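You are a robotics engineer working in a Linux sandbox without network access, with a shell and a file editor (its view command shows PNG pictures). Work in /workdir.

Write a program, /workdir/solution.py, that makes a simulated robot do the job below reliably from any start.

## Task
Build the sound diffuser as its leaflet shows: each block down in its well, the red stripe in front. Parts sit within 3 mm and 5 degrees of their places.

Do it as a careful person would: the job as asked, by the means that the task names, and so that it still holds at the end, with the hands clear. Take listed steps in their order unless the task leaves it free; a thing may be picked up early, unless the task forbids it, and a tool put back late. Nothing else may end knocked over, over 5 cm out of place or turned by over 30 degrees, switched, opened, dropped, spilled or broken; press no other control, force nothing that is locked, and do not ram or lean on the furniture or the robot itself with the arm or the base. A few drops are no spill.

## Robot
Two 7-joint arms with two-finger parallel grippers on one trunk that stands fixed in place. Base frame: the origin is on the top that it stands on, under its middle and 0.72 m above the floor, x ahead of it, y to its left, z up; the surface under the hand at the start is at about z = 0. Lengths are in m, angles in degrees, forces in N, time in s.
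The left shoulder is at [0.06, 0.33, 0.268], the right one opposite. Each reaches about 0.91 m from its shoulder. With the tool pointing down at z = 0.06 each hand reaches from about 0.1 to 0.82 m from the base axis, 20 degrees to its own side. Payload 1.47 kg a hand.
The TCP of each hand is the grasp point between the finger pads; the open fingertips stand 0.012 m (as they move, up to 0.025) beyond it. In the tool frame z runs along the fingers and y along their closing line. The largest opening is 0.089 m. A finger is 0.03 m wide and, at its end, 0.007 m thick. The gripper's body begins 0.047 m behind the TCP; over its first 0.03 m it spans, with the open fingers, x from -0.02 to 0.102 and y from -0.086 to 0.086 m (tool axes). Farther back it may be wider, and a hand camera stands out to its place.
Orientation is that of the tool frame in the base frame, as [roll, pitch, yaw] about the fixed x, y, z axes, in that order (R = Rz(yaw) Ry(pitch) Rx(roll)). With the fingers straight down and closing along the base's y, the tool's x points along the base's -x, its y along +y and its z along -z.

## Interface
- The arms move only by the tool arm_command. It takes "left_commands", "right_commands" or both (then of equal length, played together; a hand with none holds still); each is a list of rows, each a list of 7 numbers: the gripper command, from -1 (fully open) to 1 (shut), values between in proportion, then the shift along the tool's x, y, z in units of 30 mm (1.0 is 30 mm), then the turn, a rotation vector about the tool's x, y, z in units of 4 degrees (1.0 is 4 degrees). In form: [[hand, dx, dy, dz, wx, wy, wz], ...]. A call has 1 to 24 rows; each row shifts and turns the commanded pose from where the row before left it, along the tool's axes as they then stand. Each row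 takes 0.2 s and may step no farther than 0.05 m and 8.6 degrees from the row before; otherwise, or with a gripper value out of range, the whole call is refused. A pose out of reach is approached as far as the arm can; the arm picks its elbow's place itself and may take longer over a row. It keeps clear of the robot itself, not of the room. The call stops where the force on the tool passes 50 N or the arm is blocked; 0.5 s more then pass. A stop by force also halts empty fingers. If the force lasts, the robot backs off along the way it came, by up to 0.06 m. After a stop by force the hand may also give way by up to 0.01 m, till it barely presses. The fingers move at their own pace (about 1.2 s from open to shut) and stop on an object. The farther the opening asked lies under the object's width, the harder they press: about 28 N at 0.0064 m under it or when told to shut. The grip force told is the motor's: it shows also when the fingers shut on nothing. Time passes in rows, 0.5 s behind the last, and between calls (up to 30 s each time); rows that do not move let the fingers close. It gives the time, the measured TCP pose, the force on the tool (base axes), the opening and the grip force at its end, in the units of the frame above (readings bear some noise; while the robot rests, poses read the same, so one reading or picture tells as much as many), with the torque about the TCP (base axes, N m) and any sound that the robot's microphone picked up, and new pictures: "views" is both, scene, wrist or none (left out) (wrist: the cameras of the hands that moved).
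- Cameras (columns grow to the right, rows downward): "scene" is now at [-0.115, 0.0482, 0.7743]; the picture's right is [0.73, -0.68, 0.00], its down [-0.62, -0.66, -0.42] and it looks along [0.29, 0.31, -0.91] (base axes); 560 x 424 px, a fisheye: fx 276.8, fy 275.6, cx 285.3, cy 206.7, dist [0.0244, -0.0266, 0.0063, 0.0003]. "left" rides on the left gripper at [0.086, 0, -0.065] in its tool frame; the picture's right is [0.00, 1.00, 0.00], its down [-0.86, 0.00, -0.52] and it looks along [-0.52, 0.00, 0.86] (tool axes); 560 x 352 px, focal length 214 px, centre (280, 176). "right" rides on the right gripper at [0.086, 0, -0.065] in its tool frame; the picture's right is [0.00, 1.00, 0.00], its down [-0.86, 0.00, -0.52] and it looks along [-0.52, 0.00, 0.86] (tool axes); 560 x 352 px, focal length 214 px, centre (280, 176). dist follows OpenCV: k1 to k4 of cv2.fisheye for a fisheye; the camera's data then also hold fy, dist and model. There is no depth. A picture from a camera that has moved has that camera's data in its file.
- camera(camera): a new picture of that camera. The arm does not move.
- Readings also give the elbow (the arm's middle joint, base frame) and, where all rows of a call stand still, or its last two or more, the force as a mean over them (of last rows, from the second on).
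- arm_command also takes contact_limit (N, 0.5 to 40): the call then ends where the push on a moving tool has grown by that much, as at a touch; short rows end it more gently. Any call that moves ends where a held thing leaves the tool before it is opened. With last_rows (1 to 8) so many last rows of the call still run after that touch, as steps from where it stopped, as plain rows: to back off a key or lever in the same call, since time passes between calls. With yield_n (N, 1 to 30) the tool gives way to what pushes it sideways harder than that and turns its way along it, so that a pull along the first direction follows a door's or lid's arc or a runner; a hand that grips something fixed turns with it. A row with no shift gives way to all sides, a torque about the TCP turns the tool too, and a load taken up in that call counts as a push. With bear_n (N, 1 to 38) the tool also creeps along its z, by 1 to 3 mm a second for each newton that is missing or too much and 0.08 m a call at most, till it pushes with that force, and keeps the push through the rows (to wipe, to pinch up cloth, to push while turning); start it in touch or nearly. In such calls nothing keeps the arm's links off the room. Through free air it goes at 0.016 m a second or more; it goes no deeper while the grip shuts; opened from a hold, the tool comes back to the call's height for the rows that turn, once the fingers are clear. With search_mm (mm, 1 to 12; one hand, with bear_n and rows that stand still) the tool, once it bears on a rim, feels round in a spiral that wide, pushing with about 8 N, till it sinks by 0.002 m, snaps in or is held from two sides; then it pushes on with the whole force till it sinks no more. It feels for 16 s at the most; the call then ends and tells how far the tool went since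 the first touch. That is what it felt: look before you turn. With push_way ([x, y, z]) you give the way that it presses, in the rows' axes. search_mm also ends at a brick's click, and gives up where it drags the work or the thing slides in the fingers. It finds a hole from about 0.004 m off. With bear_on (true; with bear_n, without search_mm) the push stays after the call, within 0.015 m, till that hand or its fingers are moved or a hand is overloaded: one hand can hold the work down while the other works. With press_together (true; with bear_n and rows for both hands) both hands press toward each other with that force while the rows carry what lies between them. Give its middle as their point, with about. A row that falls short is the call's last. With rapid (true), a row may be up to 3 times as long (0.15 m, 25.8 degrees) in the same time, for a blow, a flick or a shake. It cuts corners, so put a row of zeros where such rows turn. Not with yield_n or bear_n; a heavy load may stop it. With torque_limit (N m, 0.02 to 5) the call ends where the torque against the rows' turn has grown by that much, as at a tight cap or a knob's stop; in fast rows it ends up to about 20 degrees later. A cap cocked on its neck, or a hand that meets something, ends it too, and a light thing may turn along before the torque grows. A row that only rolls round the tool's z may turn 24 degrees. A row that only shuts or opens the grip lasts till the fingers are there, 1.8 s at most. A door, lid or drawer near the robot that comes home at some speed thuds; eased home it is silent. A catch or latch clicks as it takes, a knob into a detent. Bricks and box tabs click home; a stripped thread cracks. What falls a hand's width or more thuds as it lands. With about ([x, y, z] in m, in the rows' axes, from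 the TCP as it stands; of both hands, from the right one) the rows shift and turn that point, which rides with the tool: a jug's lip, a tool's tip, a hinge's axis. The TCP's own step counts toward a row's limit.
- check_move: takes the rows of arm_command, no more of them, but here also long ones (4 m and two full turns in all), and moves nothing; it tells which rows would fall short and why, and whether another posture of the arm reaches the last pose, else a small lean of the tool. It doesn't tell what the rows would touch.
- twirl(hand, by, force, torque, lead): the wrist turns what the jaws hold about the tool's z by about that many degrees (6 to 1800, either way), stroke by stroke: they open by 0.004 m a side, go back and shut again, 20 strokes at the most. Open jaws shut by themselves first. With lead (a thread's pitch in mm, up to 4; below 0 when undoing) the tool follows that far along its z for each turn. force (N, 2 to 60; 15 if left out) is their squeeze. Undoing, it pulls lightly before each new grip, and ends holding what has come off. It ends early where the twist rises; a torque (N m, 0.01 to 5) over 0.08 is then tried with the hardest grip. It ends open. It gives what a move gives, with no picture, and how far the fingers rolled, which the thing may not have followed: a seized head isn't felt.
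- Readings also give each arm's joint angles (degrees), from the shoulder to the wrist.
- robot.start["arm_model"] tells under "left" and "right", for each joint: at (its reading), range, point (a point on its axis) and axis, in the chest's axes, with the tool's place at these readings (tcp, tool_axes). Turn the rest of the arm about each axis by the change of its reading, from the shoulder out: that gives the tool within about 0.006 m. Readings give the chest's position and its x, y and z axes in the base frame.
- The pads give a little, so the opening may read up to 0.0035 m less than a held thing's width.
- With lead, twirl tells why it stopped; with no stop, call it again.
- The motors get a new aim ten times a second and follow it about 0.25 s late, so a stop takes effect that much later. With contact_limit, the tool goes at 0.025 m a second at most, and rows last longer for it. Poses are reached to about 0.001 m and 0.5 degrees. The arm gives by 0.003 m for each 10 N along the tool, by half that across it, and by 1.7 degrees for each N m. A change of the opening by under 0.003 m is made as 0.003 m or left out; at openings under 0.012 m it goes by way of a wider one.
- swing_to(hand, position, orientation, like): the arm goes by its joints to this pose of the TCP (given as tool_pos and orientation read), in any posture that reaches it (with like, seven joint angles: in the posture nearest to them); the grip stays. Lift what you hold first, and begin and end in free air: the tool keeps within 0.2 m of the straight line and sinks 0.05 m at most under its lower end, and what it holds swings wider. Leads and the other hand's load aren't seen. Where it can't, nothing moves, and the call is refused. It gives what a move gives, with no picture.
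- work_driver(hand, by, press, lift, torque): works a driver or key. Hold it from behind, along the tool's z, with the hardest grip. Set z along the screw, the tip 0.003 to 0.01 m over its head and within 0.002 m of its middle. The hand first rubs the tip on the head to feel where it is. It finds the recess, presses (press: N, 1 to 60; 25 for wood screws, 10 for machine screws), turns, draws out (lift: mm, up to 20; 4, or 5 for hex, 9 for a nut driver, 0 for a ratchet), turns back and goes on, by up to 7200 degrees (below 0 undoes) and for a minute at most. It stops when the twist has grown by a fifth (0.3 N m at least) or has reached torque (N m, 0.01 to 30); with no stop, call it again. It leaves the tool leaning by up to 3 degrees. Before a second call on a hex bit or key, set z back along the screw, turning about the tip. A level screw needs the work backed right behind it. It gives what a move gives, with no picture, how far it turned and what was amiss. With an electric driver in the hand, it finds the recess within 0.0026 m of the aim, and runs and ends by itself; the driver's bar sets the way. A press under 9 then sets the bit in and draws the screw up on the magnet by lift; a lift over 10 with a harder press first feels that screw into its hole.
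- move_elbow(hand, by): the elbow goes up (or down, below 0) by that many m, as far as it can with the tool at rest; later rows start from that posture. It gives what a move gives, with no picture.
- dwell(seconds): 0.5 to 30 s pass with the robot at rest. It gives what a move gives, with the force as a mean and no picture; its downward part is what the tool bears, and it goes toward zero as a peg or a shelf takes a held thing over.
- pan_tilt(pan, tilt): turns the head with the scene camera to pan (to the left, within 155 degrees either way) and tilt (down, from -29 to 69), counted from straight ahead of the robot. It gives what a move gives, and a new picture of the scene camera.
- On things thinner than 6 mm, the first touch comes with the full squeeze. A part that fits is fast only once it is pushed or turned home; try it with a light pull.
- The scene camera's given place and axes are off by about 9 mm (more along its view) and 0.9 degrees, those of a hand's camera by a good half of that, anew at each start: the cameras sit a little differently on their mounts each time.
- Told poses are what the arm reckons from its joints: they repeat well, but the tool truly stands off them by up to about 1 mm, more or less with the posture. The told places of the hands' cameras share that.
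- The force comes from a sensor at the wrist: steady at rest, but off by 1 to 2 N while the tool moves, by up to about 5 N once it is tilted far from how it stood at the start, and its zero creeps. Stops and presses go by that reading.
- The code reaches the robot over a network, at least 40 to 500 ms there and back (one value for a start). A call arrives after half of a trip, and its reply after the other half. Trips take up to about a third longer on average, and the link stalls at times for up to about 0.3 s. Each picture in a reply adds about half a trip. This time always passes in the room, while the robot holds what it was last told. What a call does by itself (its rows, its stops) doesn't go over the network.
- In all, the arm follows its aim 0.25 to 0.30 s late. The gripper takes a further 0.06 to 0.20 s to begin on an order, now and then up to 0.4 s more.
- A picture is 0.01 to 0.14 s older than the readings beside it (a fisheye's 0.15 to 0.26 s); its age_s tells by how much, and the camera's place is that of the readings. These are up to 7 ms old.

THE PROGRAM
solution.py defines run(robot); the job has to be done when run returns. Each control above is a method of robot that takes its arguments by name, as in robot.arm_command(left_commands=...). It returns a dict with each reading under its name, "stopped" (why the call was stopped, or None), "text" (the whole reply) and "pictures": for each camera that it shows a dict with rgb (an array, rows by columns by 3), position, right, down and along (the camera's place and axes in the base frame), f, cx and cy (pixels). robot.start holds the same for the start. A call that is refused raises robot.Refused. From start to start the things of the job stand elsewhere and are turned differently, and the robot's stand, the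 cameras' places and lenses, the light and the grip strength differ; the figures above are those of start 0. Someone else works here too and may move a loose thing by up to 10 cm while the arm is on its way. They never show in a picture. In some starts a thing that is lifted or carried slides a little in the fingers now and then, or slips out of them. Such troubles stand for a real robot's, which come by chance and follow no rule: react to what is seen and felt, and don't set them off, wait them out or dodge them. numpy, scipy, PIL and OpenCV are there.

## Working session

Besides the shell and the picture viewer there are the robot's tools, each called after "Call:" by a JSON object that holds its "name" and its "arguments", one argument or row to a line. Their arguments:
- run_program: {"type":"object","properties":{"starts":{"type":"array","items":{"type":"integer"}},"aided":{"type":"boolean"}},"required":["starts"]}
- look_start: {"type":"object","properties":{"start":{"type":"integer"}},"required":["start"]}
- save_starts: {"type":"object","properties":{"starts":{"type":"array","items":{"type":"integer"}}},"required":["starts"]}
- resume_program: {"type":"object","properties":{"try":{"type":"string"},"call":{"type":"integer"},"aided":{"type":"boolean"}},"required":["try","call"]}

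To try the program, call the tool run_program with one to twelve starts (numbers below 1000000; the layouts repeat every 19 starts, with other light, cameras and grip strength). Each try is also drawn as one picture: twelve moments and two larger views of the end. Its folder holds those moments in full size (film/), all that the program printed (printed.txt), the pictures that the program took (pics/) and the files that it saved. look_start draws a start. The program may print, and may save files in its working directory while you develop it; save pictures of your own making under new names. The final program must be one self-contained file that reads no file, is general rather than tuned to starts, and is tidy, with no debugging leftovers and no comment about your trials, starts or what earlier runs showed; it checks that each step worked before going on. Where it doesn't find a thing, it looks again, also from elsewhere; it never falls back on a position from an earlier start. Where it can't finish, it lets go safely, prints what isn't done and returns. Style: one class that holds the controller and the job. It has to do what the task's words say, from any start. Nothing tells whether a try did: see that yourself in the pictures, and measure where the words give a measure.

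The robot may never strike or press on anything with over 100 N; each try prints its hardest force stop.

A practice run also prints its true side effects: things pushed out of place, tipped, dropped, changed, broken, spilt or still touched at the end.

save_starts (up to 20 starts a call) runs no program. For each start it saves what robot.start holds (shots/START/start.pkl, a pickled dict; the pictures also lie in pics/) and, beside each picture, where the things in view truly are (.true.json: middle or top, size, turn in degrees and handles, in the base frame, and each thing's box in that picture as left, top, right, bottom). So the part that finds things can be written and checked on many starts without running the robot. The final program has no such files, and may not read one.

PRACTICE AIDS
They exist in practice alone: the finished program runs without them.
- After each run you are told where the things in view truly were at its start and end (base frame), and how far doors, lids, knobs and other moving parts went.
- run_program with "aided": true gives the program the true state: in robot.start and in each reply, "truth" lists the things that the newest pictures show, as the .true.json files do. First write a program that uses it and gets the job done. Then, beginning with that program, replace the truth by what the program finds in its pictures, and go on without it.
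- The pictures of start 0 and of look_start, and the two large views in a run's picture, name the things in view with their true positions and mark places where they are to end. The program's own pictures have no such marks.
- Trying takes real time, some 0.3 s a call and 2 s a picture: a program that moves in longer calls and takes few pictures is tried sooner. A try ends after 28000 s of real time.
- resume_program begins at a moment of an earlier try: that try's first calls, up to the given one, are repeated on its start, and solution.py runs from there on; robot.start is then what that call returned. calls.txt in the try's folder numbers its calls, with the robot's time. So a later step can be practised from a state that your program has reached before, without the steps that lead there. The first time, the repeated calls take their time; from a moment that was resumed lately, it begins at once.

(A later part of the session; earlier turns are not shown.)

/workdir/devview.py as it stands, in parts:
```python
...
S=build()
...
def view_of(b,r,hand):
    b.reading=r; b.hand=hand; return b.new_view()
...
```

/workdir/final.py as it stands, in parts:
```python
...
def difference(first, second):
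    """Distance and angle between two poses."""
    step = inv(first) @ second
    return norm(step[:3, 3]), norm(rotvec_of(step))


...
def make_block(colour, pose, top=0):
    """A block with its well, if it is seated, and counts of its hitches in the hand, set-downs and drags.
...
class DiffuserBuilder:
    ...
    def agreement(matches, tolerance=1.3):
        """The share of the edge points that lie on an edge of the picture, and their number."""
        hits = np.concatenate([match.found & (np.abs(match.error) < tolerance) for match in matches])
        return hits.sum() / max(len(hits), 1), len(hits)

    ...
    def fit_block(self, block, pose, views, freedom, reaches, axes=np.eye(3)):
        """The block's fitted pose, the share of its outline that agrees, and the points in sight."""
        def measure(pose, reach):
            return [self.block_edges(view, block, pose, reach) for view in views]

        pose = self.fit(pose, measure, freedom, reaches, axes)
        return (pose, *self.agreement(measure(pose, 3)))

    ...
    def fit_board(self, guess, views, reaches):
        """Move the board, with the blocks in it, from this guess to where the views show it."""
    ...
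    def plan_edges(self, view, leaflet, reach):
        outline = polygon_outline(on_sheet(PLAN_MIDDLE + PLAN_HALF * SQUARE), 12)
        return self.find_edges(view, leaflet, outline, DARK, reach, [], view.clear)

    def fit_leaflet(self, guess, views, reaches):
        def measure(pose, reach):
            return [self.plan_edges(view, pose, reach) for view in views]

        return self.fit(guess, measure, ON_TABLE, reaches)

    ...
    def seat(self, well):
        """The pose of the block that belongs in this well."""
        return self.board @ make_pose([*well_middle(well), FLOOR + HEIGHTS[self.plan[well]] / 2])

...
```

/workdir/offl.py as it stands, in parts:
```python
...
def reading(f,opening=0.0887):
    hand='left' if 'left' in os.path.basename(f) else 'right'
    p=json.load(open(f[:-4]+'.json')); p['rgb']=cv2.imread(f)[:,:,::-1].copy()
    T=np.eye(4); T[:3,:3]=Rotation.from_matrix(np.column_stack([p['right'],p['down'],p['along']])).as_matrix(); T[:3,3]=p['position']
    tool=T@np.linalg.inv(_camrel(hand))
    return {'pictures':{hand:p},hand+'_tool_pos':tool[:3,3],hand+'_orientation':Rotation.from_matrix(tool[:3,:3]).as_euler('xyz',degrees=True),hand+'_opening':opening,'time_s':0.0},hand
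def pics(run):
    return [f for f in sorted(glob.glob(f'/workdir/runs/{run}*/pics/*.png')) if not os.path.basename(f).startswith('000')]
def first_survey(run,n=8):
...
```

Call:
{"name": "run_program", "arguments": {
  "starts": [3000,3001,3002,3003,3004,3005,3006,3007,3008,3009]
}}

```text
start 3000: the program ran to its end; ended at 721 s after 331 calls; force stops 0; side effects: none; picture: runs/033_start3000/film.png
truly, at the start (base frame, m): diffuser board middle [0.47, 0.389, 0.019], turned 89.0 degrees; white diffuser block middle [0.671, 0.35, 0.015], turned -35.0 degrees; white diffuser block middle [0.7, 0.582, 0.015], turned 70.0 degrees; white diffuser block middle [0.703, 0.246, 0.015], turned 57.0 degrees; white diffuser block middle [0.622, 0.723, 0.015], turned 168.0 degrees; yellow diffuser block middle [0.512, 0.24, 0.026], turned -126.0 degrees; yellow diffuser block middle [0.628, 0.517, 0.026], turned 155.0 degrees; yellow diffuser block middle [0.413, 0.248, 0.026], turned 75.0 degrees; yellow diffuser block middle [0.487, 0.532, 0.026], turned 80.0 degrees; brown diffuser block middle [0.517, 0.165, 0.037], turned 104.0 degrees; brown diffuser block middle [0.424, 0.543, 0.037], turned -88.0 degrees; brown diffuser block middle [0.642, 0.113, 0.037], turned 72.0 degrees; brown diffuser block middle [0.521, 0.596, 0.037], turned 84.0 degrees; teal diffuser block middle [0.401, 0.158, 0.048], turned 119.0 degrees; teal diffuser block middle [0.476, 0.054, 0.048], turned 83.0 degrees; teal diffuser block middle [0.425, 0.63, 0.048], turned 90.0 degrees
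truly, at the end (base frame, m): diffuser board middle [0.47, 0.39, 0.019], turned 89.0 degrees; white diffuser block middle [0.503, 0.323, 0.041], turned -1.0 degrees; white diffuser block middle [0.46, 0.368, 0.041], turned 89.0 degrees; white diffuser block middle [0.416, 0.413, 0.041], turned -1.0 degrees; white diffuser block middle [0.549, 0.454, 0.041], turned 89.0 degrees; yellow diffuser block middle [0.548, 0.366, 0.052], turned -91.0 degrees; yellow diffuser block middle [0.461, 0.456, 0.052], turned -1.0 degrees; yellow diffuser block middle [0.415, 0.325, 0.052], turned 89.0 degrees; yellow diffuser block middle [0.505, 0.411, 0.052], turned 89.0 degrees; brown diffuser block middle [0.417, 0.457, 0.063], turned 179.0 degrees; brown diffuser block middle [0.549, 0.41, 0.063], turned -1.0 degrees; brown diffuser block middle [0.504, 0.367, 0.063], turned 179.0 degrees; brown diffuser block middle [0.459, 0.323, 0.063], turned 89.0 degrees; teal diffuser block middle [0.416, 0.369, 0.074], turned 179.0 degrees; teal diffuser block middle [0.461, 0.412, 0.074], turned 89.0 degrees; teal diffuser block middle [0.505, 0.454, 0.074], turned -91.0 degrees
Done: all 16 blocks are down in their wells.

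start 3001: the program ran to its end; ended at 668 s after 343 calls; force stops 0; side effects: none; picture: runs/033_start3001/film.png
truly, at the start (base frame, m): diffuser board middle [0.498, 0.393, 0.019], turned -90.0 degrees; white diffuser block middle [0.678, 0.261, 0.015], turned 60.0 degrees; white diffuser block middle [0.564, 0.605, 0.015], turned 130.0 degrees; white diffuser block middle [0.683, 0.187, 0.015], turned 111.0 degrees; white diffuser block middle [0.611, 0.729, 0.015], turned 103.0 degrees; yellow diffuser block middle [0.485, 0.235, 0.026], turned -104.0 degrees; yellow diffuser block middle [0.674, 0.462, 0.026], turned 94.0 degrees; yellow diffuser block middle [0.419, 0.234, 0.026], turned 90.0 degrees; yellow diffuser block middle [0.493, 0.572, 0.026], turned 82.0 degrees; brown diffuser block middle [0.517, 0.153, 0.037], turned -72.0 degrees; brown diffuser block middle [0.423, 0.549, 0.037], turned -160.0 degrees; brown diffuser block middle [0.667, 0.12, 0.037], turned 99.0 degrees; brown diffuser block middle [0.496, 0.633, 0.037], turned 101.0 degrees; teal diffuser block middle [0.444, 0.166, 0.048], turned 91.0 degrees; teal diffuser block middle [0.514, 0.036, 0.048], turned 86.0 degrees; teal diffuser block middle [0.403, 0.622, 0.048], turned 104.0 degrees
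truly, at the end (base frame, m): diffuser board middle [0.498, 0.393, 0.019], turned -90.0 degrees; white diffuser block middle [0.552, 0.371, 0.041], turned 90.0 degrees; white diffuser block middle [0.42, 0.327, 0.041], turned 90.0 degrees; white diffuser block middle [0.508, 0.415, 0.041], turned 0.0 degrees; white diffuser block middle [0.465, 0.46, 0.041], turned 0.0 degrees; yellow diffuser block middle [0.553, 0.458, 0.052], turned -90.0 degrees; yellow diffuser block middle [0.421, 0.415, 0.052], turned 90.0 degrees; yellow diffuser block middle [0.508, 0.327, 0.052], turned 89.0 degrees; yellow diffuser block middle [0.464, 0.372, 0.052], turned -90.0 degrees; brown diffuser block middle [0.552, 0.326, 0.063], turned -90.0 degrees; brown diffuser block middle [0.509, 0.459, 0.063], turned 90.0 degrees; brown diffuser block middle [0.465, 0.415, 0.063], turned 89.0 degrees; brown diffuser block middle [0.421, 0.372, 0.063], turned 90.0 degrees; teal diffuser block middle [0.421, 0.459, 0.074], turned 180.0 degrees; teal diffuser block middle [0.509, 0.371, 0.074], turned 180.0 degrees; teal diffuser block middle [0.553, 0.415, 0.074], turned 0.0 degrees
Trying again: the hand did not get down to the block.
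Done: all 16 blocks are down in their wells.

start 3002: the program ran to its end; ended at 714 s after 385 calls; force stops 0; side effects: none; picture: runs/033_start3002/film.png
truly, at the start (base frame, m): diffuser board middle [0.484, 0.367, 0.019], turned 87.0 degrees; white diffuser block middle [0.693, 0.285, 0.015], turned 169.0 degrees; white diffuser block middle [0.655, 0.55, 0.015], turned 127.0 degrees; white diffuser block middle [0.609, 0.195, 0.015], turned 108.0 degrees; white diffuser block middle [0.709, 0.673, 0.015], turned 85.0 degrees; yellow diffuser block middle [0.482, 0.196, 0.026], turned 46.0 degrees; yellow diffuser block middle [0.685, 0.476, 0.026], turned -49.0 degrees; yellow diffuser block middle [0.414, 0.223, 0.026], turned 86.0 degrees; yellow diffuser block middle [0.503, 0.533, 0.026], turned 81.0 degrees; brown diffuser block middle [0.509, 0.118, 0.037], turned 83.0 degrees; brown diffuser block middle [0.429, 0.544, 0.037], turned 79.0 degrees; brown diffuser block middle [0.66, 0.076, 0.037], turned 92.0 degrees; brown diffuser block middle [0.511, 0.612, 0.037], turned 68.0 degrees; teal diffuser block middle [0.384, 0.157, 0.048], turned 110.0 degrees; teal diffuser block middle [0.501, 0.027, 0.048], turned 91.0 degrees; teal diffuser block middle [0.416, 0.607, 0.048], turned 100.0 degrees
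truly, at the end (base frame, m): diffuser board middle [0.484, 0.367, 0.019], turned 87.0 degrees; white diffuser block middle [0.514, 0.299, 0.041], turned -93.0 degrees; white diffuser block middle [0.565, 0.428, 0.041], turned 87.0 degrees; white diffuser block middle [0.431, 0.392, 0.041], turned 87.0 degrees; white diffuser block middle [0.472, 0.345, 0.041], turned 176.0 degrees; yellow diffuser block middle [0.477, 0.433, 0.052], turned -3.0 degrees; yellow diffuser block middle [0.561, 0.34, 0.052], turned -3.0 degrees; yellow diffuser block middle [0.427, 0.304, 0.052], turned 87.0 degrees; yellow diffuser block middle [0.519, 0.387, 0.052], turned 87.0 degrees; brown diffuser block middle [0.47, 0.301, 0.063], turned 87.0 degrees; brown diffuser block middle [0.516, 0.343, 0.063], turned 87.0 degrees; brown diffuser block middle [0.563, 0.385, 0.063], turned -3.0 degrees; brown diffuser block middle [0.433, 0.435, 0.063], turned 87.0 degrees; teal diffuser block middle [0.428, 0.347, 0.074], turned 177.0 degrees; teal diffuser block middle [0.558, 0.297, 0.074], turned 176.0 degrees; teal diffuser block middle [0.521, 0.431, 0.074], turned -3.0 degrees
Trying again: the fingers did not close on the block.
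Done: all 16 blocks are down in their wells.

start 3003: the program ran to its end; ended at 619 s after 320 calls; force stops 0; side effects: none; picture: runs/033_start3003/film.png
truly, at the start (base frame, m): diffuser board middle [0.467, 0.388, 0.019], turned 94.0 degrees; white diffuser block middle [0.696, 0.326, 0.015], turned 84.0 degrees; white diffuser block middle [0.603, 0.591, 0.015], turned 64.0 degrees; white diffuser block middle [0.644, 0.177, 0.015], turned -102.0 degrees; white diffuser block middle [0.703, 0.625, 0.015], turned 124.0 degrees; yellow diffuser block middle [0.475, 0.229, 0.026], turned 88.0 degrees; yellow diffuser block middle [0.669, 0.455, 0.026], turned 108.0 degrees; yellow diffuser block middle [0.394, 0.237, 0.026], turned 95.0 degrees; yellow diffuser block middle [0.439, 0.543, 0.026], turned 80.0 degrees; brown diffuser block middle [0.488, 0.159, 0.037], turned 82.0 degrees; brown diffuser block middle [0.375, 0.554, 0.037], turned 91.0 degrees; brown diffuser block middle [0.64, 0.058, 0.037], turned 72.0 degrees; brown diffuser block middle [0.49, 0.628, 0.037], turned 81.0 degrees; teal diffuser block middle [0.408, 0.136, 0.048], turned -20.0 degrees; teal diffuser block middle [0.493, 0.08, 0.048], turned 74.0 degrees; teal diffuser block middle [0.413, 0.615, 0.048], turned 100.0 degrees
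truly, at the end (base frame, m): diffuser board middle [0.467, 0.388, 0.019], turned 94.0 degrees; white diffuser block middle [0.541, 0.46, 0.041], turned 94.0 degrees; white diffuser block middle [0.412, 0.407, 0.041], turned 94.0 degrees; white diffuser block middle [0.506, 0.325, 0.041], turned 4.0 degrees; white diffuser block middle [0.459, 0.366, 0.041], turned 94.0 degrees; yellow diffuser block middle [0.547, 0.372, 0.052], turned 94.0 degrees; yellow diffuser block middle [0.5, 0.413, 0.052], turned 4.0 degrees; yellow diffuser block middle [0.418, 0.319, 0.052], turned 94.0 degrees; yellow diffuser block middle [0.453, 0.453, 0.052], turned 4.0 degrees; brown diffuser block middle [0.462, 0.322, 0.063], turned -176.0 degrees; brown diffuser block middle [0.409, 0.451, 0.063], turned 4.0 degrees; brown diffuser block middle [0.503, 0.369, 0.063], turned -176.0 degrees; brown diffuser block middle [0.544, 0.416, 0.063], turned 4.0 degrees; teal diffuser block middle [0.55, 0.328, 0.074], turned 94.0 degrees; teal diffuser block middle [0.456, 0.41, 0.074], turned 94.0 degrees; teal diffuser block middle [0.497, 0.457, 0.074], turned -86.0 degrees
Done: all 16 blocks are down in their wells.

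start 3004: the program ran to its end; ended at 820 s after 392 calls; force stops 0; side effects: none; picture: runs/033_start3004/film.png
truly, at the start (base frame, m): diffuser board middle [0.52, 0.382, 0.019], turned 88.0 degrees; white diffuser block middle [0.616, 0.226, 0.015], turned 107.0 degrees; white diffuser block middle [0.575, 0.613, 0.015], turned 177.0 degrees; white diffuser block middle [0.614, 0.141, 0.015], turned 127.0 degrees; white diffuser block middle [0.593, 0.696, 0.015], turned 52.0 degrees; yellow diffuser block middle [0.513, 0.214, 0.026], turned 93.0 degrees; yellow diffuser block middle [0.654, 0.528, 0.026], turned 110.0 degrees; yellow diffuser block middle [0.443, 0.206, 0.026], turned 104.0 degrees; yellow diffuser block middle [0.514, 0.533, 0.026], turned 86.0 degrees; brown diffuser block middle [0.481, 0.139, 0.037], turned 87.0 degrees; brown diffuser block middle [0.424, 0.549, 0.037], turned 84.0 degrees; brown diffuser block middle [0.656, 0.054, 0.037], turned 82.0 degrees; brown diffuser block middle [0.499, 0.621, 0.037], turned 93.0 degrees; teal diffuser block middle [0.364, 0.154, 0.048], turned -48.0 degrees; teal diffuser block middle [0.51, 0.045, 0.048], turned 94.0 degrees; teal diffuser block middle [0.432, 0.607, 0.048], turned 91.0 degrees
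truly, at the end (base frame, m): diffuser board middle [0.52, 0.382, 0.019], turned 88.0 degrees; white diffuser block middle [0.6, 0.446, 0.041], turned 88.0 degrees; white diffuser block middle [0.552, 0.315, 0.041], turned -92.0 degrees; white diffuser block middle [0.467, 0.406, 0.041], turned 179.0 degrees; white diffuser block middle [0.51, 0.36, 0.041], turned -2.0 degrees; yellow diffuser block middle [0.464, 0.317, 0.052], turned 178.0 degrees; yellow diffuser block middle [0.598, 0.357, 0.052], turned 178.0 degrees; yellow diffuser block middle [0.512, 0.448, 0.052], turned 88.0 degrees; yellow diffuser block middle [0.554, 0.402, 0.052], turned 89.0 degrees; brown diffuser block middle [0.509, 0.316, 0.063], turned 178.0 degrees; brown diffuser block middle [0.468, 0.45, 0.063], turned -1.0 degrees; brown diffuser block middle [0.553, 0.359, 0.063], turned 179.0 degrees; brown diffuser block middle [0.598, 0.402, 0.063], turned -2.0 degrees; teal diffuser block middle [0.465, 0.362, 0.074], turned -2.0 degrees; teal diffuser block middle [0.511, 0.404, 0.074], turned 89.0 degrees; teal diffuser block middle [0.556, 0.447, 0.074], turned -91.0 degrees
Trying again: stopped in row 3 (left hand): the held thing left the tool; the commanded pose is now the measured one.
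Trying again: stopped in row 4 (left hand): the held thing left the tool; the commanded pose is now the measured one.
Done: all 16 blocks are down in their wells.

start 3005: the program ran to its end; ended at 718 s after 357 calls; force stops 0; side effects: none; picture: runs/033_start3005/film.png
truly, at the start (base frame, m): diffuser board middle [0.477, 0.369, 0.019], turned 86.0 degrees; white diffuser block middle [0.652, 0.26, 0.015], turned 70.0 degrees; white diffuser block middle [0.453, 0.528, 0.015], turned 80.0 degrees; white diffuser block middle [0.566, 0.151, 0.015], turned 105.0 degrees; white diffuser block middle [0.69, 0.584, 0.015], turned 123.0 degrees; yellow diffuser block middle [0.485, 0.218, 0.026], turned 81.0 degrees; yellow diffuser block middle [0.661, 0.413, 0.026], turned 6.0 degrees; yellow diffuser block middle [0.416, 0.223, 0.026], turned 89.0 degrees; yellow diffuser block middle [0.548, 0.538, 0.026], turned 48.0 degrees; brown diffuser block middle [0.475, 0.152, 0.037], turned 97.0 degrees; brown diffuser block middle [0.377, 0.537, 0.037], turned 95.0 degrees; brown diffuser block middle [0.645, 0.081, 0.037], turned 53.0 degrees; brown diffuser block middle [0.488, 0.635, 0.037], turned 79.0 degrees; teal diffuser block middle [0.4, 0.151, 0.048], turned 18.0 degrees; teal diffuser block middle [0.499, 0.081, 0.048], turned 57.0 degrees; teal diffuser block middle [0.394, 0.647, 0.048], turned 110.0 degrees
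truly, at the end (base frame, m): diffuser board middle [0.477, 0.369, 0.019], turned 86.0 degrees; white diffuser block middle [0.56, 0.429, 0.041], turned -4.0 degrees; white diffuser block middle [0.425, 0.395, 0.041], turned 86.0 degrees; white diffuser block middle [0.506, 0.3, 0.041], turned 175.0 degrees; white diffuser block middle [0.466, 0.348, 0.041], turned 85.0 degrees; yellow diffuser block middle [0.554, 0.341, 0.052], turned 86.0 degrees; yellow diffuser block middle [0.512, 0.388, 0.052], turned -94.0 degrees; yellow diffuser block middle [0.418, 0.307, 0.052], turned 85.0 degrees; yellow diffuser block middle [0.473, 0.435, 0.052], turned -4.0 degrees; brown diffuser block middle [0.557, 0.385, 0.063], turned 176.0 degrees; brown diffuser block middle [0.428, 0.438, 0.063], turned 86.0 degrees; brown diffuser block middle [0.51, 0.344, 0.063], turned 86.0 degrees; brown diffuser block middle [0.462, 0.303, 0.063], turned 85.0 degrees; teal diffuser block middle [0.421, 0.35, 0.074], turned 85.0 degrees; teal diffuser block middle [0.469, 0.391, 0.074], turned 86.0 degrees; teal diffuser block middle [0.516, 0.431, 0.074], turned -94.0 degrees
Trying again: the fingers did not close on the block.
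Done: all 16 blocks are down in their wells.

start 3006: the program ran to its end; ended at 649 s after 318 calls; force stops 0; side effects: none; picture: runs/033_start3006/film.png
truly, at the start (base frame, m): diffuser board middle [0.458, 0.38, 0.019], turned 90.0 degrees; white diffuser block middle [0.677, 0.284, 0.015], turned 78.0 degrees; white diffuser block middle [0.642, 0.597, 0.015], turned 103.0 degrees; white diffuser block middle [0.586, 0.173, 0.015], turned 98.0 degrees; white diffuser block middle [0.506, 0.671, 0.015], turned 84.0 degrees; yellow diffuser block middle [0.504, 0.182, 0.026], turned -148.0 degrees; yellow diffuser block middle [0.684, 0.417, 0.026], turned -173.0 degrees; yellow diffuser block middle [0.403, 0.229, 0.026], turned 76.0 degrees; yellow diffuser block middle [0.517, 0.542, 0.026], turned 112.0 degrees; brown diffuser block middle [0.489, 0.107, 0.037], turned 112.0 degrees; brown diffuser block middle [0.43, 0.538, 0.037], turned 94.0 degrees; brown diffuser block middle [0.628, 0.045, 0.037], turned 71.0 degrees; brown diffuser block middle [0.5, 0.605, 0.037], turned 90.0 degrees; teal diffuser block middle [0.397, 0.139, 0.048], turned -55.0 degrees; teal diffuser block middle [0.475, 0.031, 0.048], turned 84.0 degrees; teal diffuser block middle [0.439, 0.637, 0.048], turned 93.0 degrees
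truly, at the end (base frame, m): diffuser board middle [0.458, 0.38, 0.019], turned 90.0 degrees; white diffuser block middle [0.536, 0.446, 0.041], turned 0.0 degrees; white diffuser block middle [0.448, 0.359, 0.041], turned 90.0 degrees; white diffuser block middle [0.404, 0.402, 0.041], turned 90.0 degrees; white diffuser block middle [0.492, 0.314, 0.041], turned 90.0 degrees; yellow diffuser block middle [0.448, 0.446, 0.052], turned -180.0 degrees; yellow diffuser block middle [0.536, 0.358, 0.052], turned -90.0 degrees; yellow diffuser block middle [0.404, 0.314, 0.052], turned 90.0 degrees; yellow diffuser block middle [0.492, 0.402, 0.052], turned 90.0 degrees; brown diffuser block middle [0.448, 0.315, 0.063], turned -180.0 degrees; brown diffuser block middle [0.404, 0.446, 0.063], turned 0.0 degrees; brown diffuser block middle [0.492, 0.358, 0.063], turned -180.0 degrees; brown diffuser block middle [0.536, 0.403, 0.063], turned 0.0 degrees; teal diffuser block middle [0.404, 0.358, 0.074], turned 0.0 degrees; teal diffuser block middle [0.448, 0.402, 0.074], turned 90.0 degrees; teal diffuser block middle [0.492, 0.446, 0.074], turned 0.0 degrees
Done: all 16 blocks are down in their wells.

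start 3007: the program ran to its end; ended at 713 s after 381 calls; force stops 0; side effects: none; picture: runs/033_start3007/film.png
truly, at the start (base frame, m): diffuser board middle [0.505, 0.386, 0.019], turned 83.0 degrees; white diffuser block middle [0.576, 0.227, 0.015], turned 102.0 degrees; white diffuser block middle [0.575, 0.569, 0.015], turned 29.0 degrees; white diffuser block middle [0.588, 0.144, 0.015], turned 86.0 degrees; white diffuser block middle [0.69, 0.685, 0.015], turned 100.0 degrees; yellow diffuser block middle [0.493, 0.229, 0.026], turned -116.0 degrees; yellow diffuser block middle [0.671, 0.492, 0.026], turned 110.0 degrees; yellow diffuser block middle [0.401, 0.233, 0.026], turned 104.0 degrees; yellow diffuser block middle [0.488, 0.563, 0.026], turned 93.0 degrees; brown diffuser block middle [0.507, 0.151, 0.037], turned 105.0 degrees; brown diffuser block middle [0.425, 0.552, 0.037], turned 76.0 degrees; brown diffuser block middle [0.649, 0.165, 0.037], turned 91.0 degrees; brown diffuser block middle [0.496, 0.629, 0.037], turned 72.0 degrees; teal diffuser block middle [0.415, 0.162, 0.048], turned 81.0 degrees; teal diffuser block middle [0.471, 0.02, 0.048], turned 103.0 degrees; teal diffuser block middle [0.409, 0.621, 0.048], turned 79.0 degrees
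truly, at the end (base frame, m): diffuser board middle [0.505, 0.386, 0.019], turned 83.0 degrees; white diffuser block middle [0.455, 0.415, 0.041], turned 82.0 degrees; white diffuser block middle [0.493, 0.365, 0.041], turned -7.0 degrees; white diffuser block middle [0.531, 0.316, 0.041], turned 173.0 degrees; white diffuser block middle [0.592, 0.441, 0.041], turned -97.0 degrees; yellow diffuser block middle [0.58, 0.355, 0.052], turned -97.0 degrees; yellow diffuser block middle [0.503, 0.452, 0.052], turned -7.0 degrees; yellow diffuser block middle [0.444, 0.328, 0.052], turned 83.0 degrees; yellow diffuser block middle [0.542, 0.403, 0.052], turned -7.0 degrees; brown diffuser block middle [0.46, 0.458, 0.063], turned 83.0 degrees; brown diffuser block middle [0.487, 0.322, 0.063], turned -8.0 degrees; brown diffuser block middle [0.536, 0.36, 0.063], turned 173.0 degrees; brown diffuser block middle [0.585, 0.398, 0.063], turned -97.0 degrees; teal diffuser block middle [0.547, 0.447, 0.074], turned 82.0 degrees; teal diffuser block middle [0.498, 0.409, 0.074], turned 173.0 degrees; teal diffuser block middle [0.575, 0.311, 0.074], turned 83.0 degrees
Trying again: stopped in row 6 (left hand): the held thing left the tool; the commanded pose is now the measured one.
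Trying again: stopped in row 6 (left hand): the held thing left the tool; the commanded pose is now the measured one.
Done: all 16 blocks are down in their wells.

start 3008: the program ran to its end; ended at 927 s after 473 calls; force stops 0; side effects: none; picture: runs/033_start3008/film.png
truly, at the start (base frame, m): diffuser board middle [0.383, -0.441, 0.019], turned -94.0 degrees; white diffuser block middle [0.182, -0.295, 0.015], turned -81.0 degrees; white diffuser block middle [0.175, -0.58, 0.015], turned -56.0 degrees; white diffuser block middle [0.262, -0.191, 0.015], turned -94.0 degrees; white diffuser block middle [0.264, -0.703, 0.015], turned -75.0 degrees; yellow diffuser block middle [0.377, -0.266, 0.026], turned -90.0 degrees; yellow diffuser block middle [0.18, -0.471, 0.026], turned -105.0 degrees; yellow diffuser block middle [0.467, -0.285, 0.026], turned -81.0 degrees; yellow diffuser block middle [0.331, -0.611, 0.026], turned -77.0 degrees; brown diffuser block middle [0.363, -0.177, 0.037], turned -101.0 degrees; brown diffuser block middle [0.426, -0.588, 0.037], turned -78.0 degrees; brown diffuser block middle [0.174, -0.153, 0.037], turned -82.0 degrees; brown diffuser block middle [0.371, -0.691, 0.037], turned -67.0 degrees; teal diffuser block middle [0.435, -0.207, 0.048], turned -100.0 degrees; teal diffuser block middle [0.339, -0.072, 0.048], turned -97.0 degrees; teal diffuser block middle [0.44, -0.657, 0.048], turned -66.0 degrees
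truly, at the end (base frame, m): diffuser board middle [0.383, -0.441, 0.019], turned -94.0 degrees; white diffuser block middle [0.436, -0.466, 0.041], turned -93.0 degrees; white diffuser block middle [0.301, -0.501, 0.041], turned -4.0 degrees; white diffuser block middle [0.354, -0.372, 0.041], turned 176.0 degrees; white diffuser block middle [0.395, -0.419, 0.041], turned -94.0 degrees; yellow diffuser block middle [0.307, -0.414, 0.052], turned -4.0 degrees; yellow diffuser block middle [0.442, -0.379, 0.052], turned -94.0 degrees; yellow diffuser block middle [0.389, -0.507, 0.052], turned 86.0 degrees; yellow diffuser block middle [0.348, -0.461, 0.052], turned -4.0 degrees; brown diffuser block middle [0.398, -0.376, 0.063], turned -94.0 degrees; brown diffuser block middle [0.304, -0.457, 0.063], turned -4.0 degrees; brown diffuser block middle [0.433, -0.51, 0.063], turned 86.0 degrees; brown diffuser block middle [0.351, -0.416, 0.063], turned -94.0 degrees; teal diffuser block middle [0.345, -0.504, 0.074], turned -94.0 degrees; teal diffuser block middle [0.31, -0.369, 0.074], turned 176.0 degrees; teal diffuser block middle [0.392, -0.463, 0.074], turned 86.0 degrees
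Trying again: stopped in row 6 (right hand): the held thing left the tool; the commanded pose is now the measured one.
Trying again: stopped in row 4 (right hand): the held thing left the tool; the commanded pose is now the measured one.
Done: all 16 blocks are down in their wells.

start 3009: the program ran to its end; ended at 800 s after 383 calls; force stops 0; side effects: none; picture: runs/033_start3009/film.png
truly, at the start (base frame, m): diffuser board middle [0.342, -0.362, 0.019], turned -89.0 degrees; white diffuser block middle [0.189, -0.281, 0.015], turned -71.0 degrees; white diffuser block middle [0.139, -0.486, 0.015], turned -94.0 degrees; white diffuser block middle [0.219, -0.197, 0.015], turned -100.0 degrees; white diffuser block middle [0.215, -0.638, 0.015], turned -175.0 degrees; yellow diffuser block middle [0.352, -0.223, 0.026], turned -96.0 degrees; yellow diffuser block middle [0.224, -0.511, 0.026], turned -118.0 degrees; yellow diffuser block middle [0.416, -0.222, 0.026], turned -86.0 degrees; yellow diffuser block middle [0.334, -0.531, 0.026], turned -113.0 degrees; brown diffuser block middle [0.341, -0.167, 0.037], turned -7.0 degrees; brown diffuser block middle [0.424, -0.528, 0.037], turned -57.0 degrees; brown diffuser block middle [0.207, -0.108, 0.037], turned -119.0 degrees; brown diffuser block middle [0.346, -0.636, 0.037], turned -89.0 degrees; teal diffuser block middle [0.48, -0.161, 0.048], turned -106.0 degrees; teal diffuser block middle [0.335, -0.091, 0.048], turned -147.0 degrees; teal diffuser block middle [0.427, -0.632, 0.048], turned -81.0 degrees
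truly, at the end (base frame, m): diffuser board middle [0.342, -0.362, 0.019], turned -89.0 degrees; white diffuser block middle [0.352, -0.339, 0.041], turned -90.0 degrees; white diffuser block middle [0.265, -0.429, 0.041], turned 90.0 degrees; white diffuser block middle [0.308, -0.297, 0.041], turned -90.0 degrees; white diffuser block middle [0.397, -0.383, 0.041], turned 0.0 degrees; yellow diffuser block middle [0.353, -0.427, 0.052], turned 91.0 degrees; yellow diffuser block middle [0.264, -0.34, 0.052], turned -89.0 degrees; yellow diffuser block middle [0.395, -0.295, 0.052], turned -179.0 degrees; yellow diffuser block middle [0.309, -0.384, 0.052], turned -89.0 degrees; brown diffuser block middle [0.397, -0.427, 0.063], turned -90.0 degrees; brown diffuser block middle [0.265, -0.384, 0.063], turned 0.0 degrees; brown diffuser block middle [0.352, -0.296, 0.063], turned -179.0 degrees; brown diffuser block middle [0.308, -0.341, 0.063], turned -89.0 degrees; teal diffuser block middle [0.264, -0.297, 0.074], turned -179.0 degrees; teal diffuser block middle [0.309, -0.428, 0.074], turned -180.0 degrees; teal diffuser block middle [0.353, -0.383, 0.074], turned 1.0 degrees
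Done: all 16 blocks are down in their wells.
```

```bash
cd /workdir; cat ends.py; ls runs/033_start3001/film; python3 ends.py 033_start300{0..9}; python3 -c "
import cv2; print(cv2.imread('tmp.png').shape, cv2.imread('runs/033_start3001/film.png').shape)"
```

```text
import cv2,numpy as np,glob,sys
ims=[]
for run in sys.argv[1:]:
    F=sorted(glob.glob(f'runs/{run}/film/*.png')); a,b=[cv2.imread(f) for f in (F[0],F[-1])]
    m=np.dstack([cv2.cvtColor(a,cv2.COLOR_BGR2GRAY)]+[cv2.cvtColor(b,cv2.COLOR_BGR2GRAY)]*2)[130:,40:600]
    m=np.ascontiguousarray(m); cv2.putText(m,run,(5,15),0,.5,(0,255,0),1); ims.append(m)
while len(ims)%3: ims.append(ims[0]*0)
cv2.imwrite('tmp.png',np.vstack([np.hstack(ims[i:i+3]) for i in range(0,len(ims),3)]))
00_0s.png
01_25s.png
02_77s.png
03_104s.png
04_130s.png
05_163s.png
06_223s.png
07_278s.png
08_346s.png
09_433s.png
10_567s.png
11_668s.png
(1080, 1680, 3) (1000, 1280, 3)
```

View /workdir/runs/033_start3001/film.png

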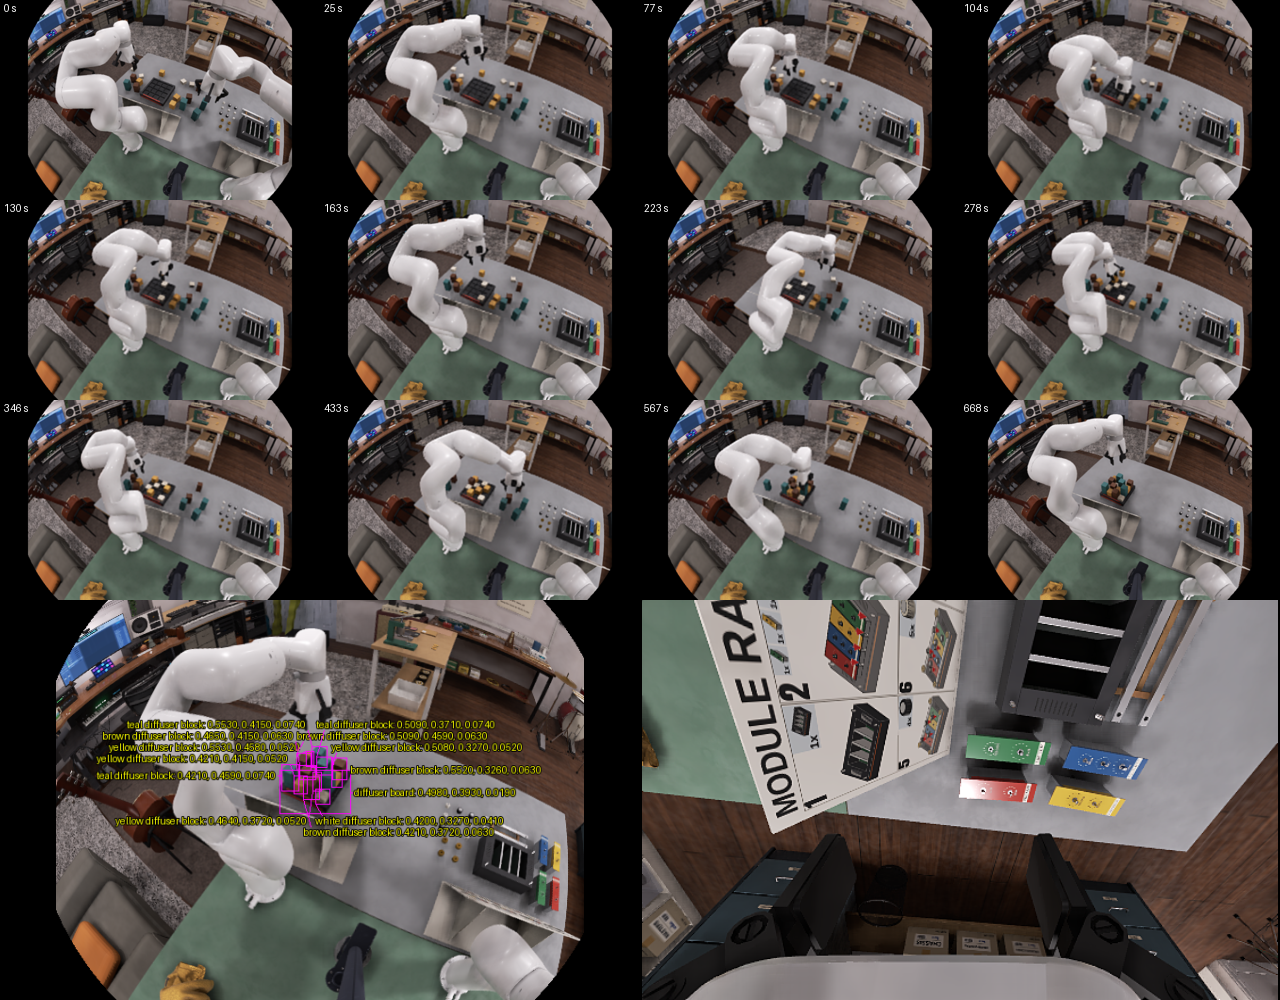

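```bash
cd /workdir; python3 - <<'E'
import cv2,numpy as np,glob
m=cv2.imread('tmp.png'); cv2.imwrite('tmp/ends33.png',cv2.resize(m,None,fx=.8,fy=.8,interpolation=cv2.INTER_AREA))
ims=[]
for s in range(3000,3010):
    F=sorted(glob.glob(f'runs/033_start{s}/pics/*.png'))
    im=cv2.imread(F[-3]); im=np.clip(im*(200/np.percentile(im,98)),0,255).astype(np.uint8)
    im=np.ascontiguousarray(im[20:320,100:460]); cv2.putText(im,str(s),(5,15),0,.5,(0,255,0),1); ims.append(im)
cv2.imwrite('tmp/last33.png',np.vstack([np.hstack(ims[i:i+5]) for i in (0,5)]))
E
```

```text
(no output)
```

View /workdir/tmp/ends33.png

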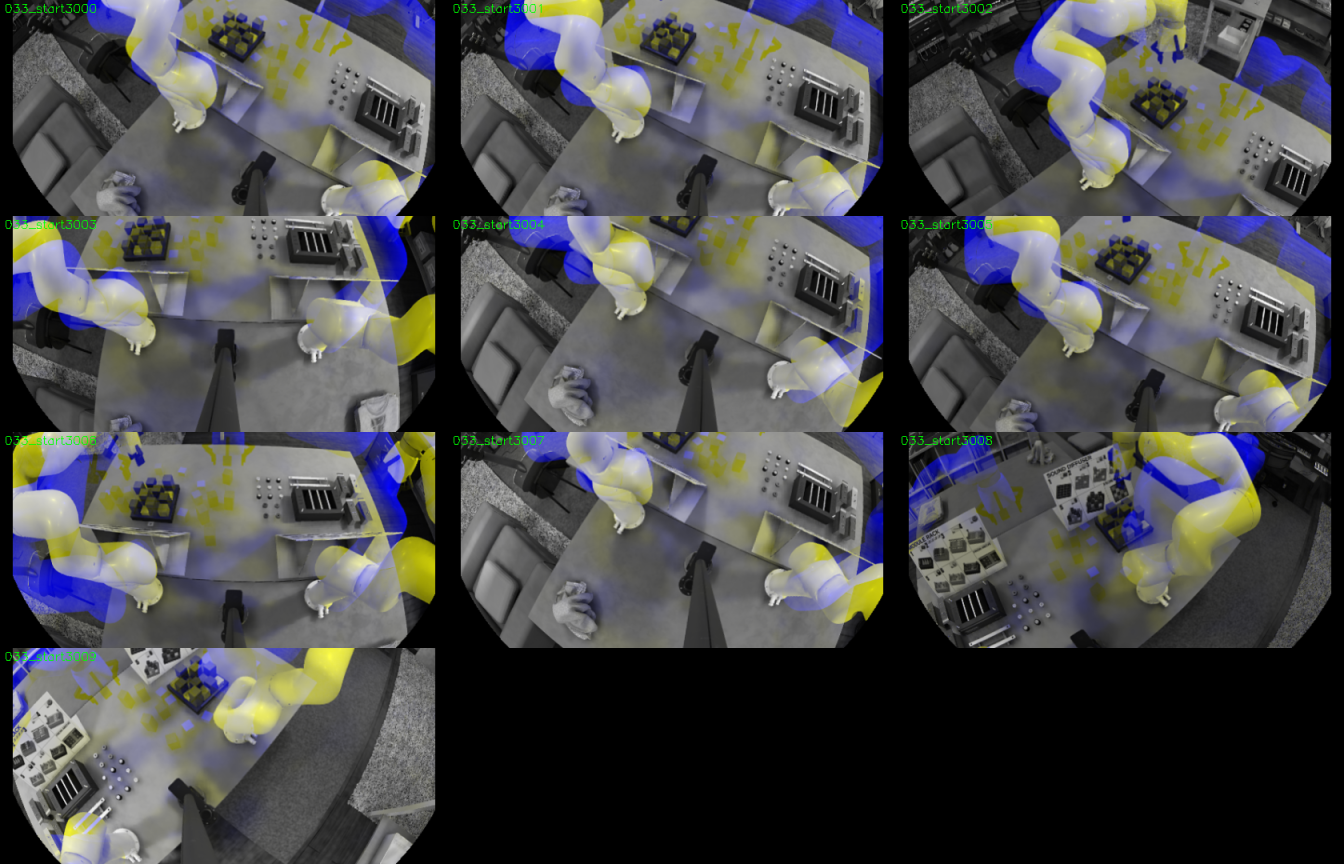

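View /workdir/tmp/last33.png

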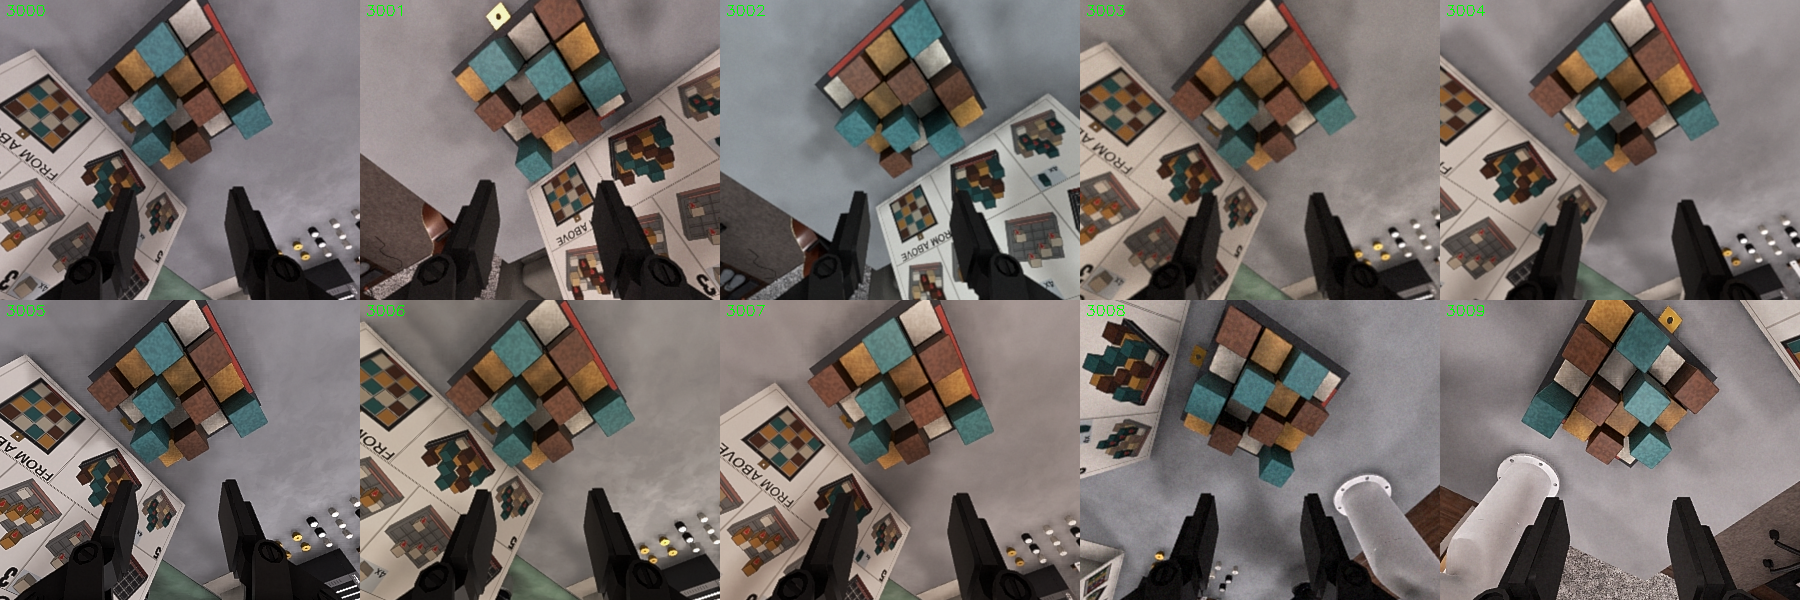

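```bash
cd /workdir; cat offl.py; ls runs/033_start3001/pics | head -8; ls runs/033_start3001/pics | tail -4; ls runs/033_start3001
```

```text
from devview import *
from scipy.spatial.transform import Rotation
import os
_s=shot(0)
def _camrel(hand):
    p=_s['pictures'][hand]; T=np.eye(4); T[:3,:3]=Rotation.from_matrix(np.column_stack([p['right'],p['down'],p['along']])).as_matrix(); T[:3,3]=p['position']
    tool=S.make_pose(_s[hand+'_tool_pos'],Rotation.from_euler('xyz',_s[hand+'_orientation'],degrees=True).as_rotvec())
    return np.linalg.inv(tool)@T
def reading(f,opening=0.0887):
    hand='left' if 'left' in os.path.basename(f) else 'right'
    p=json.load(open(f[:-4]+'.json')); p['rgb']=cv2.imread(f)[:,:,::-1].copy()
    T=np.eye(4); T[:3,:3]=Rotation.from_matrix(np.column_stack([p['right'],p['down'],p['along']])).as_matrix(); T[:3,3]=p['position']
    tool=T@np.linalg.inv(_camrel(hand))
    return {'pictures':{hand:p},hand+'_tool_pos':tool[:3,3],hand+'_orientation':Rotation.from_matrix(tool[:3,:3]).as_euler('xyz',degrees=True),hand+'_opening':opening,'time_s':0.0},hand
def pics(run):
    return [f for f in sorted(glob.glob(f'/workdir/runs/{run}*/pics/*.png')) if not os.path.basename(f).startswith('000')]
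def first_survey(run,n=8):
    F=pics(run); b=mk(_s); R=[reading(f) for f in F[:n]]; b.hand=R[0][1]
    V=[view_of(b,r,h) for r,h in R]
    b.board=b.spot_board(V[:6])[1]
    for v in V: b.class_pixels(v)
    ok=b.locate_board(V[:6]); lf=b.spot_leaflet(V[:6]); b.calibrate(V)
    if lf: b.leaflet=b.fit_leaflet(b.leaflet,V,(3,2))
    for v in V: b.class_pixels(v)
    return b,V,ok,lf
000_left.json
000_left.png
000_right.json
000_right.png
000_scene.json
000_scene.png
001_left.json
001_left.png
385_left.json
385_left.png
389_left.json
389_left.png
calls.txt
film
film.png
pics
printed.txt
solution.py
```

Call:
{"name": "look_start", "arguments": {
  "start": 18
}}

```text
time_s: 0.0
left_tool_pos: [0.3633, 0.5063, 0.3434]
left_orientation: [179.9, 0.1, 179.9]
left_contact_force: [0.0, 0.0, 0.0]
left_torque: [0.0, 0.0, 0.0]
left_opening: 0.0889
left_grasp_force: 0.0
left_joint angles: [-53.1, -26.3, 17.7, 121.8, 7.8, 83.3, 141.8]
left_elbow: [0.0221, 0.2519, 0.5531]
right_tool_pos: [0.4628, 0.0005, 0.3299]
right_orientation: [-180.0, 0.0, -180.0]
right_contact_force: [0.0, 0.0, 0.0]
right_torque: [0.0, 0.0, 0.0]
right_opening: 0.0889
right_grasp_force: 0.1
right_joint angles: [30.5, 8.5, 9.8, 90.0, -1.5, 81.6, -139.6]
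right_elbow: [0.1371, -0.2739, 0.5497]
chest position: [0.0001, -0.0001, 0.2681]
chest axes: [[1.0, 0.0, 0.0], [0.0, 1.0, 0.0], [0.0, 0.0, 1.0]]
head pan, tilt: [49.1, 38.5]
pictures: runs/034_start18/pics/000_scene.png, runs/034_start18/pics/000_right.png, runs/034_start18/pics/000_left.png
```

```bash
cd /workdir; cat > t44.py <<'E'
from offl import *
import offl
for s in range(3000,3010):
    run=f'033_start{s}'; F=pics(run)
    offl.pics=lambda r,F=F: F[2:]
    b,V,ok,lf=first_survey(run); l0=b.leaflet.copy()
    b.blocks=[S.make_block(b.plan[w],b.seat(w)) for w in S.WELLS]
    for k,w in zip(b.blocks,S.WELLS): k.well=w
    W=[view_of(b,*reading(f)) for f in F[-6:]]
    b.fit_board(b.board,W,(4,3,2)); out=[]
    for k in b.blocks:
        if k.colour==S.TEAL:
            p,sh,n=b.fit_block(k,k.pose,W,S.SEEN_BEFORE*[1,1,10,2,2,2],(5,3,2)); d=(p-k.pose)[:3,3]*1000
            out.append(f"{k.well} xy {np.hypot(*d[:2]):.1f} dz {d[2]:+.1f} {np.degrees(S.difference(p,k.pose)[1]):.1f}°")
    l1=b.fit_leaflet(l0,W,(8,5,3,2))
    print(s,' | '.join(out),'leaflet %.1f mm'%(1000*S.difference(l0,l1)[0]),'%.2f'%b.agreement([b.plan_edges(v,l1,3) for v in W])[0])
E
python3 t44.py
```

```text
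3000 (0, 0) xy 0.5 dz +0.7 0.9° | (1, 3) xy 0.7 dz +1.0 0.6° | (2, 2) xy 0.7 dz +0.2 1.7° | (3, 1) xy 0.4 dz +0.6 0.2° leaflet 1.9 mm 1.00
3001 (0, 0) xy 0.6 dz +0.4 1.2° | (1, 3) xy 0.1 dz +0.8 0.7° | (2, 2) xy 0.5 dz +0.3 1.0° | (3, 1) xy 0.3 dz +0.5 0.9° leaflet 0.3 mm 1.00
3002 (0, 0) xy 0.2 dz +0.8 0.1° | (1, 3) xy 0.6 dz +0.7 0.5° | (2, 2) xy 1.2 dz +0.7 1.9° | (3, 1) xy 0.3 dz +0.8 0.3° leaflet 0.7 mm 0.97
3003 (0, 0) xy 0.3 dz +1.1 0.3° | (1, 3) xy 0.7 dz +1.0 0.5° | (2, 2) xy 0.7 dz +0.9 0.8° | (3, 1) xy 0.1 dz +1.2 0.2° leaflet 1.5 mm 0.94
3004 (0, 0) xy 0.2 dz +0.9 0.8° | (1, 3) xy 0.5 dz +1.0 0.3° | (2, 2) xy 0.4 dz +0.7 1.0° | (3, 1) xy 0.3 dz +0.9 0.4° leaflet 0.3 mm 0.94
3005 (0, 0) xy 0.4 dz -0.0 0.5° | (1, 3) xy 0.3 dz -0.1 0.4° | (2, 2) xy 0.6 dz -0.1 0.6° | (3, 1) xy 0.0 dz -0.1 0.7° leaflet 0.8 mm 1.00
3006 (0, 0) xy 0.4 dz +0.6 0.7° | (1, 3) xy 0.2 dz +0.6 0.1° | (2, 2) xy 0.3 dz +0.5 1.2° | (3, 1) xy 0.1 dz +1.0 0.4° leaflet 0.1 mm 0.96
3007 (0, 0) xy 0.1 dz +0.2 0.7° | (1, 3) xy 0.1 dz +0.7 0.5° | (2, 2) xy 0.5 dz +0.0 0.6° | (3, 1) xy 0.6 dz +0.4 0.9° leaflet 0.1 mm 0.97Traceback (most recent call last):
  File "/workdir/t44.py", line 6, in <module>
    b,V,ok,lf=first_survey(run); l0=b.leaflet.copy()
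                                    ^^^^^^^^^^^^^^
AttributeError: 'NoneType' object has no attribute 'copy'
```

View /workdir/runs/034_start18/pics/000_left.png

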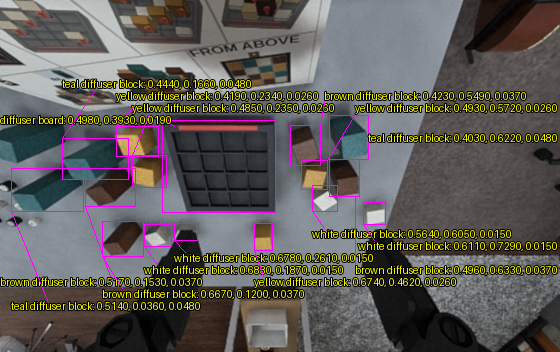

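```bash
cd /workdir; sed -i 's/range(3000,3010)/range(3008,3010)/; s/b,V,ok,lf=first_survey(run); l0/b,V,ok,lf=first_survey(run); lf or b.spot_leaflet([view_of(b,*reading(f)) for f in F[8:16]]); l0/' t44.py; python3 t44.py; python3 - <<'E'
import cv2,glob,numpy as np
F=sorted(glob.glob('/workdir/runs/033_start3009/pics/*right.png'))[1:10]
ims=[cv2.imread(f) for f in F]
cv2.imwrite('/workdir/tmp.png',np.vstack([np.hstack(ims[i:i+3]) for i in (0,3,6)]))
E
```

```text
3008 (0, 0) xy 0.4 dz -0.4 1.1° | (1, 3) xy 0.7 dz -0.1 1.1° | (2, 2) xy 0.7 dz +0.1 1.4° | (3, 1) xy 0.8 dz +0.1 1.2° leaflet 3.1 mm 0.81
3009 (0, 0) xy 0.2 dz +0.2 0.3° | (1, 3) xy 0.5 dz +0.1 0.3° | (2, 2) xy 0.3 dz -0.3 0.9° | (3, 1) xy 0.5 dz +1.0 0.7° leaflet 0.5 mm 1.00
```

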